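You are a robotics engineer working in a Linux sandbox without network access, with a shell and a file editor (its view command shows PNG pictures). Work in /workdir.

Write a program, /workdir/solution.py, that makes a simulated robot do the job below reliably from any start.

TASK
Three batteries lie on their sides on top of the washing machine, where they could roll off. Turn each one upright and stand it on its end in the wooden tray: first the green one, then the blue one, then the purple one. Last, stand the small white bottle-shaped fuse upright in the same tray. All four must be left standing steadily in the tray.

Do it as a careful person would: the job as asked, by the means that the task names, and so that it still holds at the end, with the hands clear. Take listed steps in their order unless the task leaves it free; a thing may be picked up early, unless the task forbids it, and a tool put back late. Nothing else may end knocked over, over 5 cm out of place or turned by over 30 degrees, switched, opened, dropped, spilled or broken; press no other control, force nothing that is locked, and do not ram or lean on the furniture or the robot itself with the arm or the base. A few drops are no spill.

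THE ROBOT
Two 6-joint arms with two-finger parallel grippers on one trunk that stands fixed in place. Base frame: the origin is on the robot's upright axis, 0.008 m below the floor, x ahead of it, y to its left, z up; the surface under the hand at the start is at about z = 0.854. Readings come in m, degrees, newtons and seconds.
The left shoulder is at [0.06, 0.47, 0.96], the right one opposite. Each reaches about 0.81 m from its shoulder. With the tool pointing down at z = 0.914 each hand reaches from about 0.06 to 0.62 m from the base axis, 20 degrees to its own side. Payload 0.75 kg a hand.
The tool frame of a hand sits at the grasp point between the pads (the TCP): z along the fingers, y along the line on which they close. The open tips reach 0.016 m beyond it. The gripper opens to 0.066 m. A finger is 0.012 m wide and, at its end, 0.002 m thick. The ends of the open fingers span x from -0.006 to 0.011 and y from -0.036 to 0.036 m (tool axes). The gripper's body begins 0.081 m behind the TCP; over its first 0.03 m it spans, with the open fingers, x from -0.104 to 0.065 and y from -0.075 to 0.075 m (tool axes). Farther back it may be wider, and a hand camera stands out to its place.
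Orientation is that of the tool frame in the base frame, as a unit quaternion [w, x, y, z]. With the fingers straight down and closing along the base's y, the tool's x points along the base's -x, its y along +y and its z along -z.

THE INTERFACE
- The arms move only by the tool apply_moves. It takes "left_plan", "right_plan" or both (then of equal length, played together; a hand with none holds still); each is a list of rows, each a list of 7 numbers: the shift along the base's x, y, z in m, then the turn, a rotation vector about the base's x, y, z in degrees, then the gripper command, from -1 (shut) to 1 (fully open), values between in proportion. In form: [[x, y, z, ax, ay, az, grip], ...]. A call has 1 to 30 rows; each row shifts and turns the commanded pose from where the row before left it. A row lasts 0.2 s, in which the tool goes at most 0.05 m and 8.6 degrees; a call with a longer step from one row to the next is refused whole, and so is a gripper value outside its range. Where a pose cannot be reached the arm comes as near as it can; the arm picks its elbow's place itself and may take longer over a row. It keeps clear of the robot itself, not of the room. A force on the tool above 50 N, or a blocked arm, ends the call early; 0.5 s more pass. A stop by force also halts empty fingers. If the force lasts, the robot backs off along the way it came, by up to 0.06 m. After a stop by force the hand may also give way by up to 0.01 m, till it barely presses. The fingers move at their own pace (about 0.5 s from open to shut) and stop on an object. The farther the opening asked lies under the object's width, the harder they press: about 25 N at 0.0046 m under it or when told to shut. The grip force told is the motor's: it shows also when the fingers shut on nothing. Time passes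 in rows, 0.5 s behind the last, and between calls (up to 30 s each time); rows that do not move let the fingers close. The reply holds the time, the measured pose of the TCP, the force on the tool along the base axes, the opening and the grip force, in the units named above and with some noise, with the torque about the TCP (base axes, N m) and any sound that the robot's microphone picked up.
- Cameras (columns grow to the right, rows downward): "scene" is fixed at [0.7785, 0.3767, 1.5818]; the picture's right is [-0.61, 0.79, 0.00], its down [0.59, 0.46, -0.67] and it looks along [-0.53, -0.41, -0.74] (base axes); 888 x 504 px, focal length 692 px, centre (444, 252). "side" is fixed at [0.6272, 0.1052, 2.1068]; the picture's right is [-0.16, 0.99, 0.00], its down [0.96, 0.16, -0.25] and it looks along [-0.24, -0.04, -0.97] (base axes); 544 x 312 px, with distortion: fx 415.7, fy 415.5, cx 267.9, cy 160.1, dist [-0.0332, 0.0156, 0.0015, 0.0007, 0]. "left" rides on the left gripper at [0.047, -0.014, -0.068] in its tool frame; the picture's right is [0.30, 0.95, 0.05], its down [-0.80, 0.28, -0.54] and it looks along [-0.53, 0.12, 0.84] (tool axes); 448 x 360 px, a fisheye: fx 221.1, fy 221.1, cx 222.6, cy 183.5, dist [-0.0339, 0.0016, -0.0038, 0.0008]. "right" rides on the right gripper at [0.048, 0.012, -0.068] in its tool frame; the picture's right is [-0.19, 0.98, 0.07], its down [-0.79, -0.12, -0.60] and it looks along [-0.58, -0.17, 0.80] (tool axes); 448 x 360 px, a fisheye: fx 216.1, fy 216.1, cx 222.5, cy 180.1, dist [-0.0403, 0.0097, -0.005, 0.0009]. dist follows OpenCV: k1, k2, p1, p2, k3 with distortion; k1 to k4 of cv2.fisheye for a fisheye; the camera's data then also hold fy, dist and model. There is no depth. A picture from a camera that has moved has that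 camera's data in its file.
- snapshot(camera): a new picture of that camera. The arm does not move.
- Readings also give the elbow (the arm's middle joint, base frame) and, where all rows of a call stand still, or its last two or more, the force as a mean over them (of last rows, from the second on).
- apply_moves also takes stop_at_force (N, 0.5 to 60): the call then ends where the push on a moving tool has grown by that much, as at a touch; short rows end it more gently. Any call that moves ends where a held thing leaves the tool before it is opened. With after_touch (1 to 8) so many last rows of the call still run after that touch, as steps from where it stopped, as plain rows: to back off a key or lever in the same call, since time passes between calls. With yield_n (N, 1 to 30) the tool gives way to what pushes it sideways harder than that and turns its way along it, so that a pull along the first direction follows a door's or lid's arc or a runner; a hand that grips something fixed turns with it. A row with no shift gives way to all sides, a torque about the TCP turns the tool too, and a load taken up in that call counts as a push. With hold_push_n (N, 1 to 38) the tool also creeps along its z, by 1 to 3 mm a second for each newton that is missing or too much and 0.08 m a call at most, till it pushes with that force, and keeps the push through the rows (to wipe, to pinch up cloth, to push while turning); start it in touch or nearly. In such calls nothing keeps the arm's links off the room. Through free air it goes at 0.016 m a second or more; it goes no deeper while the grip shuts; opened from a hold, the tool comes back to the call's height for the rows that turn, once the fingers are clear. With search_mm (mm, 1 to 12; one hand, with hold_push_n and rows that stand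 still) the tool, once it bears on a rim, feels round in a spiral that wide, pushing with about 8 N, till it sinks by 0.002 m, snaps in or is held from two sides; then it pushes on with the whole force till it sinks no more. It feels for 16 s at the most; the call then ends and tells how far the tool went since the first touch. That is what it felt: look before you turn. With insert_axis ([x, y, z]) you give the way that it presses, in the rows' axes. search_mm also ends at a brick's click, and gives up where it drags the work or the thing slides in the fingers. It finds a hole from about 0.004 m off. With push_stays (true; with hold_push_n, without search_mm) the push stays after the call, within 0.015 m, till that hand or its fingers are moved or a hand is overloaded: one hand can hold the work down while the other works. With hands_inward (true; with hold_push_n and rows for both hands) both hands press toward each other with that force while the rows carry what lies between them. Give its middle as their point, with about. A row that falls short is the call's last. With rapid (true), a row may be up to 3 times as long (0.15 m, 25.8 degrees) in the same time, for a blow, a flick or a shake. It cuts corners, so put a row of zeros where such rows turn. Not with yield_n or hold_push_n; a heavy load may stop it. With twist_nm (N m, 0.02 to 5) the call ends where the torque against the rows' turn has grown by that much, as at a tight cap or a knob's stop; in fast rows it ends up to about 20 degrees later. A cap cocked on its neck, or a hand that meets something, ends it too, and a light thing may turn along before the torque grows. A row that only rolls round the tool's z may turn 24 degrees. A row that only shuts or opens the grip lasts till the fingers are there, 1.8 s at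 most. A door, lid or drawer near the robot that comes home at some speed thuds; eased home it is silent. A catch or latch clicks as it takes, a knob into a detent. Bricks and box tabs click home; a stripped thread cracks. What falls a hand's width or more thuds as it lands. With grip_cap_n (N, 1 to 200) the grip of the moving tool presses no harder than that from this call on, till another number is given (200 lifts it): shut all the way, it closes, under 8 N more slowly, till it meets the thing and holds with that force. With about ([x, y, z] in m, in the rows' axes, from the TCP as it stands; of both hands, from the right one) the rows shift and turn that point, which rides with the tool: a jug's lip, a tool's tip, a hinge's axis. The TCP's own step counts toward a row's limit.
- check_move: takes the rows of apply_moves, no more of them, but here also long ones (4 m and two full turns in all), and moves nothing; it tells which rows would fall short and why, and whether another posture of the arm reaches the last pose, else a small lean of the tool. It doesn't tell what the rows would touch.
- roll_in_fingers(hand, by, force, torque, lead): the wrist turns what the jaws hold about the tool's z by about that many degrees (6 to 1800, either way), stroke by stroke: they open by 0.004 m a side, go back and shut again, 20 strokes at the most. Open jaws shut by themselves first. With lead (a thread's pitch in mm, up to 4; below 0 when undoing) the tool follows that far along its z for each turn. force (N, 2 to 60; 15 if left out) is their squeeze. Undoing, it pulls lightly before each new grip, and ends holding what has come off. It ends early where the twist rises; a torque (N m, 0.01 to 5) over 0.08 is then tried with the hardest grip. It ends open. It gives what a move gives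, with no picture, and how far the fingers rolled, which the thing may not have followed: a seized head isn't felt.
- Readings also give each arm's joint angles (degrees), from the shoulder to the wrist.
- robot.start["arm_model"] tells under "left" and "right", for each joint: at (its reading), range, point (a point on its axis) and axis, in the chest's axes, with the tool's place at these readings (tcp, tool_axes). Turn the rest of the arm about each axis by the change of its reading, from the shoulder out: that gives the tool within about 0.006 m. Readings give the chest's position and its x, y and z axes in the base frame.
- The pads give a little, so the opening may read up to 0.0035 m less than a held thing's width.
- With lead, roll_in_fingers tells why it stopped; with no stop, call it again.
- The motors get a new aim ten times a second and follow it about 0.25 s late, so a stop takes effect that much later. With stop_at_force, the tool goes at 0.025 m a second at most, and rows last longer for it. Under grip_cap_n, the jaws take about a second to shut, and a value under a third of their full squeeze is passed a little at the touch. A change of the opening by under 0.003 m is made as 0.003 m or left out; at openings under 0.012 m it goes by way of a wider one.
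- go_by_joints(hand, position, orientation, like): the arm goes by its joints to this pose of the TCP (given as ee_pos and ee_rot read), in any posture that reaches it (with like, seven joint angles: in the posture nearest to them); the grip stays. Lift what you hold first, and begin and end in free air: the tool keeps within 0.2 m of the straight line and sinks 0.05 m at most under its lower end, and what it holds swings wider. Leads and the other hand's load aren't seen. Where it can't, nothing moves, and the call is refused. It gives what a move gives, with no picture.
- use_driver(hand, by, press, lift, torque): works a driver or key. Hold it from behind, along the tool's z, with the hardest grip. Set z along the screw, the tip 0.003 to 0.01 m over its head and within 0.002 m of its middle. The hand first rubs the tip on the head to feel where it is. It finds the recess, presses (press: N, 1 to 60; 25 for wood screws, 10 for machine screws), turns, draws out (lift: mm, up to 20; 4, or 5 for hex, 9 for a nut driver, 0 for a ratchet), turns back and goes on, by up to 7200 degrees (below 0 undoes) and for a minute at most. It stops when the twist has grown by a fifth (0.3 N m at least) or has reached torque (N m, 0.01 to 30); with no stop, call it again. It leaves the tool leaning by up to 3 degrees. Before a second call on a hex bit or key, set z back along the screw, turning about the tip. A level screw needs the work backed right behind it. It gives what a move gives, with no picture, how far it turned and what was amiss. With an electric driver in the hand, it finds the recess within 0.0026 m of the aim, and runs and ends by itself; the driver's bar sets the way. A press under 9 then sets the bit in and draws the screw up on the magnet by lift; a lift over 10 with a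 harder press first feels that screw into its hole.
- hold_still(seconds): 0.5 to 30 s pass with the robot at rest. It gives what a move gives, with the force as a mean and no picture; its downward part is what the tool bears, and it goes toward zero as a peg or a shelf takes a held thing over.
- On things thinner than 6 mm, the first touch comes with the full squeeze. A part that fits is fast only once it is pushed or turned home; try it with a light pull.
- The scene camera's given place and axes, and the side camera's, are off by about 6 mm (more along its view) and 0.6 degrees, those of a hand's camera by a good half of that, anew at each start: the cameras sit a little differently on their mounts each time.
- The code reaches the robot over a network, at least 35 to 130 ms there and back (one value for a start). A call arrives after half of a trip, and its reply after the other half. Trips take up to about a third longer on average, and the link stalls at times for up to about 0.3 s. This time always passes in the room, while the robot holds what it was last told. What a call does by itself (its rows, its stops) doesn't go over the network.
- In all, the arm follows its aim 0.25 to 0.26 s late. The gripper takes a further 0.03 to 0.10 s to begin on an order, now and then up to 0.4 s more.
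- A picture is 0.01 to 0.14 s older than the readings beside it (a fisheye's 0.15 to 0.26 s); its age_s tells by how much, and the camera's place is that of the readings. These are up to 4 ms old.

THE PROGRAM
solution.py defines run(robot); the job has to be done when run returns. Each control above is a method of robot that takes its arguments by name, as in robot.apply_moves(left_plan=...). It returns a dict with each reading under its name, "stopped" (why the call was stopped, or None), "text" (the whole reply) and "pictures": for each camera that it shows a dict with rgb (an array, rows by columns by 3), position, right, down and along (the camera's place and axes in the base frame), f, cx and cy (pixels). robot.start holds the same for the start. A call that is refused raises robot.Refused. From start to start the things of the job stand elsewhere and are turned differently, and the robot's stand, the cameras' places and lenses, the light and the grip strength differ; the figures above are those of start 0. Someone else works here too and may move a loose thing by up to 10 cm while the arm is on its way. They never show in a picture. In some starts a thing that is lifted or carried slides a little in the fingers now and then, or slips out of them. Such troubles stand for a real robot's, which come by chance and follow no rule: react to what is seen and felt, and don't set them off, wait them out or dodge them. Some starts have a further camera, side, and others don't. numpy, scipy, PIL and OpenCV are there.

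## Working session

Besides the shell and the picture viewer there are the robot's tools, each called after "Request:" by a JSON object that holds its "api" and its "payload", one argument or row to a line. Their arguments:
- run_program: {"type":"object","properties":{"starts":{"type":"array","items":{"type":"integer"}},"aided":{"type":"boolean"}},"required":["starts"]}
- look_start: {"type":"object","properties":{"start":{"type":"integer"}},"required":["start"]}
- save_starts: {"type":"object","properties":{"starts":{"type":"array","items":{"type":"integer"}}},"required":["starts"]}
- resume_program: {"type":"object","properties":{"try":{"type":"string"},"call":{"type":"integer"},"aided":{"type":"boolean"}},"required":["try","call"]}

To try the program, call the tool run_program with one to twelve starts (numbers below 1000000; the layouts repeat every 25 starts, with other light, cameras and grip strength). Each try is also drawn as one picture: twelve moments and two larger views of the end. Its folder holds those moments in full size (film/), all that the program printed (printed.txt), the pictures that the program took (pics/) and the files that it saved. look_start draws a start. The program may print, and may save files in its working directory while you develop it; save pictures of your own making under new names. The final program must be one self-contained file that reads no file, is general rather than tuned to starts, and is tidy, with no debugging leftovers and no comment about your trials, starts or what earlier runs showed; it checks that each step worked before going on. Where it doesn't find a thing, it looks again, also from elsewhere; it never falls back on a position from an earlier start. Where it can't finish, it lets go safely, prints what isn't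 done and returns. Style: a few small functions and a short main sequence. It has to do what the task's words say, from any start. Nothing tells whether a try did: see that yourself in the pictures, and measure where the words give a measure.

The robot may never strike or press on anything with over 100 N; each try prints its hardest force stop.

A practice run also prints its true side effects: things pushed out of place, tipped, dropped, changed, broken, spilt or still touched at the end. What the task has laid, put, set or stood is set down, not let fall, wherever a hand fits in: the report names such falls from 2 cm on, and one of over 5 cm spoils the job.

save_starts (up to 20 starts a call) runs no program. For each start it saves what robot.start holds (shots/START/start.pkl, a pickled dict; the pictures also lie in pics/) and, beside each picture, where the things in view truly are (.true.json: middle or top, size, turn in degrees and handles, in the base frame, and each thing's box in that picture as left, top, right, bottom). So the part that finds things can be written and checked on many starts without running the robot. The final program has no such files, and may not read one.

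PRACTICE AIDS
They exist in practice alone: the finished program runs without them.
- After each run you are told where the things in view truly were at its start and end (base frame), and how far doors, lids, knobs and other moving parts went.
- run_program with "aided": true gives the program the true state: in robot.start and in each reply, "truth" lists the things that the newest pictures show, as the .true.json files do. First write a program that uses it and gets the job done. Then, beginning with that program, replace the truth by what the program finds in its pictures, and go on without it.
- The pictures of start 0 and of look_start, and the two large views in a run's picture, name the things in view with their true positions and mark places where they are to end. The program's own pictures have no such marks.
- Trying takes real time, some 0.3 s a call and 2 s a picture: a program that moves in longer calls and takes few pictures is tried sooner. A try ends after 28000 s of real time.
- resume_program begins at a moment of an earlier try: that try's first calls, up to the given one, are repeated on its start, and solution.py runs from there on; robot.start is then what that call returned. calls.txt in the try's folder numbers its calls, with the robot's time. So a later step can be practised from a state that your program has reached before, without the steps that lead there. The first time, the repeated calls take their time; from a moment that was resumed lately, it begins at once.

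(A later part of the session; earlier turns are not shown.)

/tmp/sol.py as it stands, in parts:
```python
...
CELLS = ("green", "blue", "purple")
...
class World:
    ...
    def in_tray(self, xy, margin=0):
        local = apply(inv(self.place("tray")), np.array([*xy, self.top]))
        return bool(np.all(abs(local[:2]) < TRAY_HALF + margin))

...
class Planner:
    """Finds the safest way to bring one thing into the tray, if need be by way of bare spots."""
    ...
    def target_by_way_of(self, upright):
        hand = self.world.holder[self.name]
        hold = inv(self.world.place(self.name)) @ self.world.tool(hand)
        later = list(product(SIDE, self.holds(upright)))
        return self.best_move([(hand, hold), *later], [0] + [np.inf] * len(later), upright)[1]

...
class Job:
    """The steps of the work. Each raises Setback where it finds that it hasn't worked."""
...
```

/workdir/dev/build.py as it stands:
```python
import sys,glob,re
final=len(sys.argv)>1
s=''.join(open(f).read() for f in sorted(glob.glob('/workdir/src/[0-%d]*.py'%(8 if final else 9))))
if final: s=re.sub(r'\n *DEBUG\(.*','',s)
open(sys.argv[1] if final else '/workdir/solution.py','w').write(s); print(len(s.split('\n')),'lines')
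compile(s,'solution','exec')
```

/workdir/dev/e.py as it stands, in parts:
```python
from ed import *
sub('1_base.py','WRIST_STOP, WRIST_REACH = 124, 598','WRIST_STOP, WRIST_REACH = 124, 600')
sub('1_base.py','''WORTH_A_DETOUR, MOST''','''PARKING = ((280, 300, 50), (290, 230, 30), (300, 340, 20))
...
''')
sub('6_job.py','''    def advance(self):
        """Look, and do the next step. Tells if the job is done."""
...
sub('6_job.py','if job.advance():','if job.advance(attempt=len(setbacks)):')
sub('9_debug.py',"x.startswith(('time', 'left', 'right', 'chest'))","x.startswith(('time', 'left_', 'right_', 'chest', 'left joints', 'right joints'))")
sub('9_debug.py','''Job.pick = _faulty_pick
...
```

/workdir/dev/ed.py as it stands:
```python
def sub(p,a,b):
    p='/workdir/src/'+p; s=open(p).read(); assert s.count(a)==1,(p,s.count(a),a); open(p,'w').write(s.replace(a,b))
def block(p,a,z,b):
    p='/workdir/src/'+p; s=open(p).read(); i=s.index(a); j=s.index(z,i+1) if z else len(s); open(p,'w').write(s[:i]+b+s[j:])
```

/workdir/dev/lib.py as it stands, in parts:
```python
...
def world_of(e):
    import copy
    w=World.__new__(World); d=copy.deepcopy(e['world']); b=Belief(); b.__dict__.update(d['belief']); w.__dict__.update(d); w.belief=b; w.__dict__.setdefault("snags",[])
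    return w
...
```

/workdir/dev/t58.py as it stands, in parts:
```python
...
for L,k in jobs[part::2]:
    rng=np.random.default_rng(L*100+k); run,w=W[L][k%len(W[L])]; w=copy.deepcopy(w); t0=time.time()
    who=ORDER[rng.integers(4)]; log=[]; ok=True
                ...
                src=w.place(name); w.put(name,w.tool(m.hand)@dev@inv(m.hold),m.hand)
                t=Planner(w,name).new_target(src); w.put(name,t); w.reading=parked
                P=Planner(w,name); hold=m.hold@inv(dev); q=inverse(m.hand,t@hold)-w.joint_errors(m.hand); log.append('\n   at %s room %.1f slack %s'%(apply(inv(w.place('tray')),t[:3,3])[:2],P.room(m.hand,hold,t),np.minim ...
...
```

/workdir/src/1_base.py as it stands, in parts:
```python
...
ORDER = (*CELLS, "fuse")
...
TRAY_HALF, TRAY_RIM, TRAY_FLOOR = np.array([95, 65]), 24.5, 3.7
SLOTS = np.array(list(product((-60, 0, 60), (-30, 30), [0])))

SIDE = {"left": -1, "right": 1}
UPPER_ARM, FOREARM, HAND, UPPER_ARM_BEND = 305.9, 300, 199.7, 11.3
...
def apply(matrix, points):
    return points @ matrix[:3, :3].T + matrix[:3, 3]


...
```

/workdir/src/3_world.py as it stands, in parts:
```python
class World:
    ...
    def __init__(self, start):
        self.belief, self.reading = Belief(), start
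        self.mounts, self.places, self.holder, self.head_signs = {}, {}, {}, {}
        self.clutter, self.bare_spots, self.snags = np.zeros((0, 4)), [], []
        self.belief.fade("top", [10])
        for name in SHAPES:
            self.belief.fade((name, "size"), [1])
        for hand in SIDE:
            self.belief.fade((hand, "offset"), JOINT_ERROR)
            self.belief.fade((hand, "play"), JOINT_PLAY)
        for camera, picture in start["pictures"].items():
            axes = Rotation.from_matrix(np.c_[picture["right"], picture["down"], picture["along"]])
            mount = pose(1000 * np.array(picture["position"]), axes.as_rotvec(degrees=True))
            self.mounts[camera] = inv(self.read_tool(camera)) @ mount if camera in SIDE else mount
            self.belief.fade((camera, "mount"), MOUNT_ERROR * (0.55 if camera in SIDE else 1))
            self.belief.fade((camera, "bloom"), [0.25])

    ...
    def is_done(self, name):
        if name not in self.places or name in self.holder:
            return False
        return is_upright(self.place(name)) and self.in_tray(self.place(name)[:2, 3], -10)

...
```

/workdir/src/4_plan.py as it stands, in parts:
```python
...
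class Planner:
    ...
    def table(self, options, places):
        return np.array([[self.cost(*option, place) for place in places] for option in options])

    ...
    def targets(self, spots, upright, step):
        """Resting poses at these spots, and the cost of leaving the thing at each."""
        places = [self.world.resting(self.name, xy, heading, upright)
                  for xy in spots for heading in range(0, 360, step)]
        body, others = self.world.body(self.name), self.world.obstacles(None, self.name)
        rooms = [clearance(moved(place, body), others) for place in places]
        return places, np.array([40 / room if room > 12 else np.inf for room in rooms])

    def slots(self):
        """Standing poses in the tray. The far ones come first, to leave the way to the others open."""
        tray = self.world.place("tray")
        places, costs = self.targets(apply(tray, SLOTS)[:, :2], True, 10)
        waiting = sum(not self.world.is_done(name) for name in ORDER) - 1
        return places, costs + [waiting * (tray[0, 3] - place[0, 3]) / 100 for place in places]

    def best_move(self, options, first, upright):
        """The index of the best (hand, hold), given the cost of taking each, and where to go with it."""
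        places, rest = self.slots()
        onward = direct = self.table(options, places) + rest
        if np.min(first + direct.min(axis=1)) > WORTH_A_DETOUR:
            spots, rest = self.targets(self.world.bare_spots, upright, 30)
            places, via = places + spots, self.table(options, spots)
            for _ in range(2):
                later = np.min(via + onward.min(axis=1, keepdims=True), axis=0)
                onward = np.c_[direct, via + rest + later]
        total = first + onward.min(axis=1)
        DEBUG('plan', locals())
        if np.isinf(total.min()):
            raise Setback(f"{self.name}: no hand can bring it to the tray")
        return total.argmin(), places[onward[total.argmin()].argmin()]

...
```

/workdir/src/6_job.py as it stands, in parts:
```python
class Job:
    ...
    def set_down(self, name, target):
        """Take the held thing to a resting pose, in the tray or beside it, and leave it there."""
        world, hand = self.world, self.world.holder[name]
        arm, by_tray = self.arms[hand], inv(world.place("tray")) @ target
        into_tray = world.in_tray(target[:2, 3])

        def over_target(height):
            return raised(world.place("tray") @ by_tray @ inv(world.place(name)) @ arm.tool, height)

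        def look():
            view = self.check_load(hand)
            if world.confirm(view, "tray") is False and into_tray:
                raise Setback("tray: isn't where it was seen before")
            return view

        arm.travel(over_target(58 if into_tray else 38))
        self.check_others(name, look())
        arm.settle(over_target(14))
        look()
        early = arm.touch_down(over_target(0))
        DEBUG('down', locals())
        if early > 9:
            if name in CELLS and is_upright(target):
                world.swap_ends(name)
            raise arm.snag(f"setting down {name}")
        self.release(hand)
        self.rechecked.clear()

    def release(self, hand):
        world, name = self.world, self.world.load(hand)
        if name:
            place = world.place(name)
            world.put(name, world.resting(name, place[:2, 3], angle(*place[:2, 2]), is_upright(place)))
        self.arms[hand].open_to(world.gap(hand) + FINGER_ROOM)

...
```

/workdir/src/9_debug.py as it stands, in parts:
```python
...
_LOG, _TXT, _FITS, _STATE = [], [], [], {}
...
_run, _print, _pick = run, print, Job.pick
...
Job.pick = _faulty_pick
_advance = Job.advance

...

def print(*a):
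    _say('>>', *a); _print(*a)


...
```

```bash
cd /workdir/dev && python3 - <<'EOF'
from ed import *
sub('1_base.py','''SLOTS = np.array(list(product((-60, 0, 60), (-30, 30), [0])))
''','''SLOTS = np.array(list(product((-60, 0, 60), (-30, 30), [0])))
LAST_SLOTS = np.array(list(product(range(-60, 61, 20), range(-30, 31, 15), [0])))
''')
sub('4_plan.py','''        places, costs = self.targets(apply(tray, SLOTS)[:, :2], True, 10)
        waiting = sum(not self.world.is_done(name) for name in ORDER) - 1
''','''        waiting = sum(not self.world.is_done(name) for name in ORDER) - 1
        places, costs = self.targets(apply(tray, SLOTS if waiting else LAST_SLOTS)[:, :2], True, 10)
''')
sub('4_plan.py','''            places, via = places + spots, self.table(options, spots)
''','''            rest += 5 * self.world.stopovers.count(self.name)
            places, via = places + spots, self.table(options, spots)
''')
sub('3_world.py','''        self.clutter, self.bare_spots, self.snags = np.zeros((0, 4)), [], []
''','''        self.clutter, self.bare_spots, self.snags, self.stopovers = np.zeros((0, 4)), [], [], []
''')
sub('6_job.py','''        self.release(hand)
        self.rechecked.clear()
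''','''        self.release(hand)
        self.rechecked.clear()
        if not into_tray:
            world.stopovers.append(name)
''')
EOF
for f in t57.py t58.py; do sed -i -e "s/t0=time.time()/t0=time.time(); w.stopovers=[]/" -e "s/w.put(name,t); w.reading=parked/w.put(name,t); w.reading=parked; w.stopovers.append(name)/" $f; done
sed -i 's/w.__dict__.setdefault("snags",\[\])/w.__dict__.setdefault("snags",[]); w.__dict__.setdefault("stopovers",[])/' lib.py
J="[(13,0),(3,5),(13,2),(3,3),(13,3),(3,8),(0,0),(5,0),(12,0),(8,0),(17,0),(18,0)]"
(OMP_NUM_THREADS=1 python3 t58.py 0 "$J" > /tmp/q0.txt & sleep 4;  OMP_NUM_THREADS=1 python3 t58.py 1 "$J" >/tmp/q1.txt; wait); cat /tmp/q0.txt /tmp/q1.txt | grep -E "^[0-9]|\] f[LR]|FAIL"
```

```text
13 0 
   at [ 40.0   0.0] room 3.0 slack [104.9   6.0   4.0 160.9  27.3 158.1] fR21/16T 26s
13 2 
   at [180.6  36.8] room 77.3 slack [ 84.2  18.6  28.7 114.5  47.6  81.3] fR21/17u 
   at [ 40.0  -0.0] room 4.4 slack [ 94.0  20.7  31.8 131.6  21.6 118.3] fL14/13T 13s
13 3 
   at [181.1  34.8] room 81.8 slack [ 84.5  18.1  27.3 118.3  48.4  84.0] fR21/17u 
   at [ 40.0   0.0] room 5.0 slack [ 93.2  22.1  37.7 115.4  15.1 102.2] fL15/12T 28s
0 0 
   at [-40.0   0.0] room 19.4 slack [ 97.7  13.3  12.2 151.7  38.2 136.0] fR7/6T 10s
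12 0 
   at [-40.0  -0.0] room 17.5 slack [ 92.2  12.4  15.6 127.5  34.0 114.8] fR8/6T 28s
17 0 * 
   at [ 40.0  15.0] room 8.4 slack [ 99.2  11.6   9.8 154.9  42.9 144.7] fL11/9T 9s
3 5 
   at [ 40.0  -0.0] room 5.2 slack [ 94.1  18.4  28.9 153.0   9.7 152.1] fR15/12T 32s
3 3 
   at [ 40.0   0.0] room 4.7 slack [ 94.3  15.2  19.9 157.5  21.6 156.4] fR15/13T 37s
3 8 
   at [ 40.0  -0.0] room 2.7 slack [ 94.3  15.1  20.1 156.7  19.4 155.7] fR16/15T 45s
5 0 
   at [ 40.0   0.0] room 24.4 slack [102.4  35.4  54.6 128.2  25.3 113.2] fL7/5T 10s
8 0 * 
   at [-40.0   0.0] room 16.2 slack [ 95.7  10.1  11.1 148.9  25.0 142.3] fR12/7T 42s
18 0 
   at [-40.0 -15.0] room 9.5 slack [ 97.5  31.1  49.3 160.0  10.1 166.4] fR10/8T 34s
```

```bash
cd /workdir/dev && python3 - <<'EOF'
from ed import *
block('9_debug.py','_advance = Job.advance','def print(*a)','''_new_target, _table = Planner.new_target, Planner.table
_FORCE_UP = True


def _forced_target(self, source):
    if _FORCE_UP and _STATE.get('aided') and self.name in CELLS and not _STATE.get(('up', self.name)):
        def table(options, places):
            t = _table(self, options, places)
            if self.world.in_tray(places[0][:2, 3]): t[0] = np.inf
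            return t
        self.table = table
        with suppress(Setback):
            t = self.target_by_way_of(True); _STATE['up', self.name] = True; print('TEST UPRIGHT', self.name)
            return t
        del self.table
    return _new_target(self, source)


Planner.new_target = _forced_target


''')
sub('9_debug.py','''    try:
        _run(''','''    _STATE['aided'] = 'truth' in robot.start
    try:
        _run(''')
EOF
cd /workdir && python3 dev/build.py keep/v6.py && python3 dev/build.py
```

```text
1152 lines
1304 lines
```

Request:
{"api": "run_program", "payload": {
  "starts": [303,213,301],
  "aided": true
}}

```text
start 303: the program ran to its end; ended at 514 s after 336 calls; force stops 0; side effects: none; picture: runs/025_start303/film.png
truly, at the start (base frame, m): rechargeable cell middle [0.498, -0.192, 0.853], turned 96.0 degrees; peg tray top [0.66, -0.081, 0.849], turned -109.0 degrees; recycling stand middle [-2.158, -1.277, 0.349], turned -96.0 degrees; rechargeable cell middle [0.466, 0.017, 0.853], turned 88.0 degrees; rechargeable cell middle [0.511, 0.192, 0.853], turned 163.0 degrees; bottle fuse middle [0.625, -0.182, 0.866], turned -128.0 degrees; washing machine power button middle [0.369, -0.262, 0.799], slid to -0.0 (shut 0.0, open 0.003); washing machine program dial middle [0.391, -0.031, 0.796], turned to -24.0 degrees (shut -120.0, open 120.0); washing machine start button middle [0.364, -0.302, 0.799], slid to -0.0 (shut 0.0, open 0.003); soap drawer middle [0.515, 0.137, 0.778], slid to 0.0 (shut 0.0, open 0.19); peg tray middle [0.66, -0.081, 0.858], turned -109.0 degrees
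truly, at the end (base frame, m): rechargeable cell middle [0.648, -0.108, 0.874], turned 21.0 degrees; peg tray top [0.66, -0.081, 0.849], turned -109.0 degrees; recycling stand middle [-2.158, -1.277, 0.349], turned -96.0 degrees; rechargeable cell middle [0.593, -0.088, 0.874], turned 162.0 degrees; rechargeable cell middle [0.612, -0.034, 0.874], turned 128.0 degrees; bottle fuse middle [0.679, -0.088, 0.87], turned -162.0 degrees; washing machine start button middle [0.364, -0.302, 0.799], slid to -0.0 (shut 0.0, open 0.003); washing machine power button middle [0.369, -0.262, 0.799], slid to -0.0 (shut 0.0, open 0.003); washing machine program dial middle [0.391, -0.031, 0.796], turned to -24.0 degrees (shut -120.0, open 120.0); soap drawer middle [0.515, 0.137, 0.778], slid to 0.0 (shut 0.0, open 0.19); dryer water tank middle [0.473, -0.566, 0.788], turned -97.0 degrees
truly, parts that move: washing machine power button slides from 0 (shut) to 3 (open) mm: -0 at the start, -0 to -0 on the way, -0 at the end; washing machine program dial turns from -120 (shut) to 120 (open) degrees: -24 at the start, -24 to -24 on the way, -24 at the end; washing machine start button slides from 0 (shut) to 3 (open) mm: -0 at the start, -0 to -0 on the way, -0 at the end; soap drawer slides from 0 (shut) to 190 (open) mm: 0 at the start, 0 to 0 on the way, 0 at the end; washing machine door turns from 0 (shut) to 125 (open) degrees: 0 at the start, 0 to 0 on the way, 0 at the end; washing machine drum shell turns from 0 (shut) to 120 (open) degrees: 0 at the start, 0 to 0 on the way, 0 at the end
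Setback - green: isn't where it was seen before
TEST UPRIGHT green
TEST UPRIGHT blue
TEST UPRIGHT purple

start 213: the program ran to its end; ended at 380 s after 258 calls; force stops 0; side effects: none; picture: runs/025_start213/film.png
truly, at the start (base frame, m): rechargeable cell middle [0.437, -0.046, 0.859], turned 38.0 degrees; peg tray top [0.608, 0.047, 0.855], turned -92.0 degrees; recycling stand middle [-2.166, -1.257, 0.355], turned -94.0 degrees; rechargeable cell middle [0.419, 0.293, 0.859], turned 100.0 degrees; rechargeable cell middle [0.452, 0.121, 0.859], turned -144.0 degrees; bottle fuse middle [0.564, -0.045, 0.872], turned -100.0 degrees; washing machine power button middle [0.322, -0.151, 0.805], slid to -0.0 (shut 0.0, open 0.003); washing machine program dial middle [0.335, 0.08, 0.802], turned to -24.0 degrees (shut -120.0, open 120.0); washing machine start button middle [0.319, -0.191, 0.805], slid to -0.0 (shut 0.0, open 0.003); soap drawer middle [0.454, 0.253, 0.784], slid to 0.0 (shut 0.0, open 0.19); peg tray middle [0.608, 0.047, 0.864], turned -92.0 degrees; dryer water tank middle [0.437, -0.452, 0.794], turned -95.0 degrees; beaker middle [0.704, 0.275, 0.899], turned -78.0 degrees
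truly, at the end (base frame, m): rechargeable cell middle [0.605, 0.018, 0.88], turned 44.0 degrees; peg tray top [0.608, 0.047, 0.855], turned -92.0 degrees; recycling stand middle [-2.166, -1.257, 0.355], turned -94.0 degrees; rechargeable cell middle [0.609, 0.079, 0.88], turned -120.0 degrees; rechargeable cell middle [0.546, 0.017, 0.88], turned 74.0 degrees; bottle fuse middle [0.569, 0.05, 0.876], turned -128.0 degrees; washing machine start button middle [0.319, -0.191, 0.805], slid to -0.0 (shut 0.0, open 0.003); washing machine power button middle [0.322, -0.151, 0.805], slid to -0.0 (shut 0.0, open 0.003); soap drawer middle [0.454, 0.253, 0.784], slid to 0.0 (shut 0.0, open 0.19); dryer water tank middle [0.437, -0.452, 0.794], turned -95.0 degrees; washing machine program dial middle [0.335, 0.08, 0.802], turned to -24.0 degrees (shut -120.0, open 120.0); tumble dryer program dial middle [0.259, -0.646, 0.799], turned to -100.0 degrees (shut -100.0, open 100.0)
truly, parts that move: washing machine power button slides from 0 (shut) to 3 (open) mm: -0 at the start, -0 to -0 on the way, -0 at the end; washing machine program dial turns from -120 (shut) to 120 (open) degrees: -24 at the start, -24 to -24 on the way, -24 at the end; washing machine start button slides from 0 (shut) to 3 (open) mm: -0 at the start, -0 to -0 on the way, -0 at the end; soap drawer slides from 0 (shut) to 190 (open) mm: 0 at the start, 0 to 0 on the way, 0 at the end; tumble dryer program dial turns from -100 (shut) to 100 (open) degrees: -100 at the start, -100 to -100 on the way, -100 at the end; washing machine door turns from 0 (shut) to 125 (open) degrees: 0 at the start, 0 to 0 on the way, 0 at the end
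TEST UPRIGHT green
Setback - blue: isn't where it was seen before
TEST UPRIGHT blue
TEST UPRIGHT purple

start 301: the program ran to its end; ended at 449 s after 282 calls; force stops 0; side effects: none; picture: runs/025_start301/film.png
truly, at the start (base frame, m): rechargeable cell middle [0.45, 0.246, 0.862], turned 90.0 degrees; peg tray top [0.547, 0.039, 0.859], turned -109.0 degrees; recycling stand middle [-2.184, -1.3, 0.359], turned -93.0 degrees; rechargeable cell middle [0.381, 0.039, 0.862], turned 158.0 degrees; rechargeable cell middle [0.438, 0.168, 0.862], turned -156.0 degrees; bottle fuse middle [0.495, -0.097, 0.876], turned 126.0 degrees; washing machine power button middle [0.289, -0.159, 0.809], slid to -0.0 (shut 0.0, open 0.003); washing machine program dial middle [0.299, 0.073, 0.806], turned to -24.0 degrees (shut -120.0, open 120.0); washing machine start button middle [0.286, -0.199, 0.809], slid to -0.0 (shut 0.0, open 0.003); soap drawer middle [0.414, 0.247, 0.787], slid to 0.0 (shut 0.0, open 0.19); peg tray middle [0.547, 0.039, 0.867], turned -109.0 degrees; beaker middle [0.673, 0.27, 0.902], turned 40.0 degrees
truly, at the end (base frame, m): rechargeable cell middle [0.613, 0.05, 0.884], turned 84.0 degrees; peg tray top [0.547, 0.039, 0.859], turned -109.0 degrees; recycling stand middle [-2.184, -1.3, 0.359], turned -93.0 degrees; rechargeable cell middle [0.558, 0.069, 0.884], turned 109.0 degrees; rechargeable cell middle [0.534, 0.011, 0.884], turned 48.0 degrees; bottle fuse middle [0.509, 0.051, 0.88], turned 138.0 degrees; washing machine start button middle [0.286, -0.199, 0.809], slid to -0.0 (shut 0.0, open 0.003); washing machine power button middle [0.289, -0.159, 0.809], slid to -0.0 (shut 0.0, open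 0.003); soap drawer middle [0.414, 0.247, 0.787], slid to 0.0 (shut 0.0, open 0.19); dryer water tank middle [0.408, -0.458, 0.798], turned -94.0 degrees; washing machine program dial middle [0.299, 0.073, 0.806], turned to -24.0 degrees (shut -120.0, open 120.0); peg tray middle [0.547, 0.039, 0.867], turned -109.0 degrees; tumble dryer program dial middle [0.233, -0.655, 0.803], turned to -100.0 degrees (shut -100.0, open 100.0); beaker middle [0.673, 0.27, 0.902], turned 40.0 degrees
truly, parts that move: washing machine power button slides from 0 (shut) to 3 (open) mm: -0 at the start, -0 to -0 on the way, -0 at the end; washing machine program dial turns from -120 (shut) to 120 (open) degrees: -24 at the start, -24 to -24 on the way, -24 at the end; washing machine start button slides from 0 (shut) to 3 (open) mm: -0 at the start, -0 to -0 on the way, -0 at the end; soap drawer slides from 0 (shut) to 190 (open) mm: 0 at the start, 0 to 0 on the way, 0 at the end; tumble dryer program dial turns from -100 (shut) to 100 (open) degrees: -100 at the start, -100 to -100 on the way, -100 at the end; washing machine door turns from 0 (shut) to 125 (open) degrees: 0 at the start, 0 to 0 on the way, 0 at the end
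TEST UPRIGHT green
TEST UPRIGHT blue
TEST UPRIGHT purple
```

```bash
cd /workdir && python3 dev/build.py /workdir/solution.py && cmp solution.py keep/v6.py && rm -rf keep/src7 && cp -r src keep/src7; grep -c DEBUG solution.py; awk 'length>105' solution.py | wc -l; grep -h "early" runs/025_*/trace.txt | awk '{printf "%s ", $2}'
```

```text
1152 lines
0
0
-0.3 -0.3 0.2 0.4 0.4 -0.1 0.6 0.3 -0.0 -0.0 -0.5 0.3 -0.4 -0.3 0.5 -0.2 -0.1 0.5 -1.3 0.5 0.6 0.7 -0.1 0.5 
```

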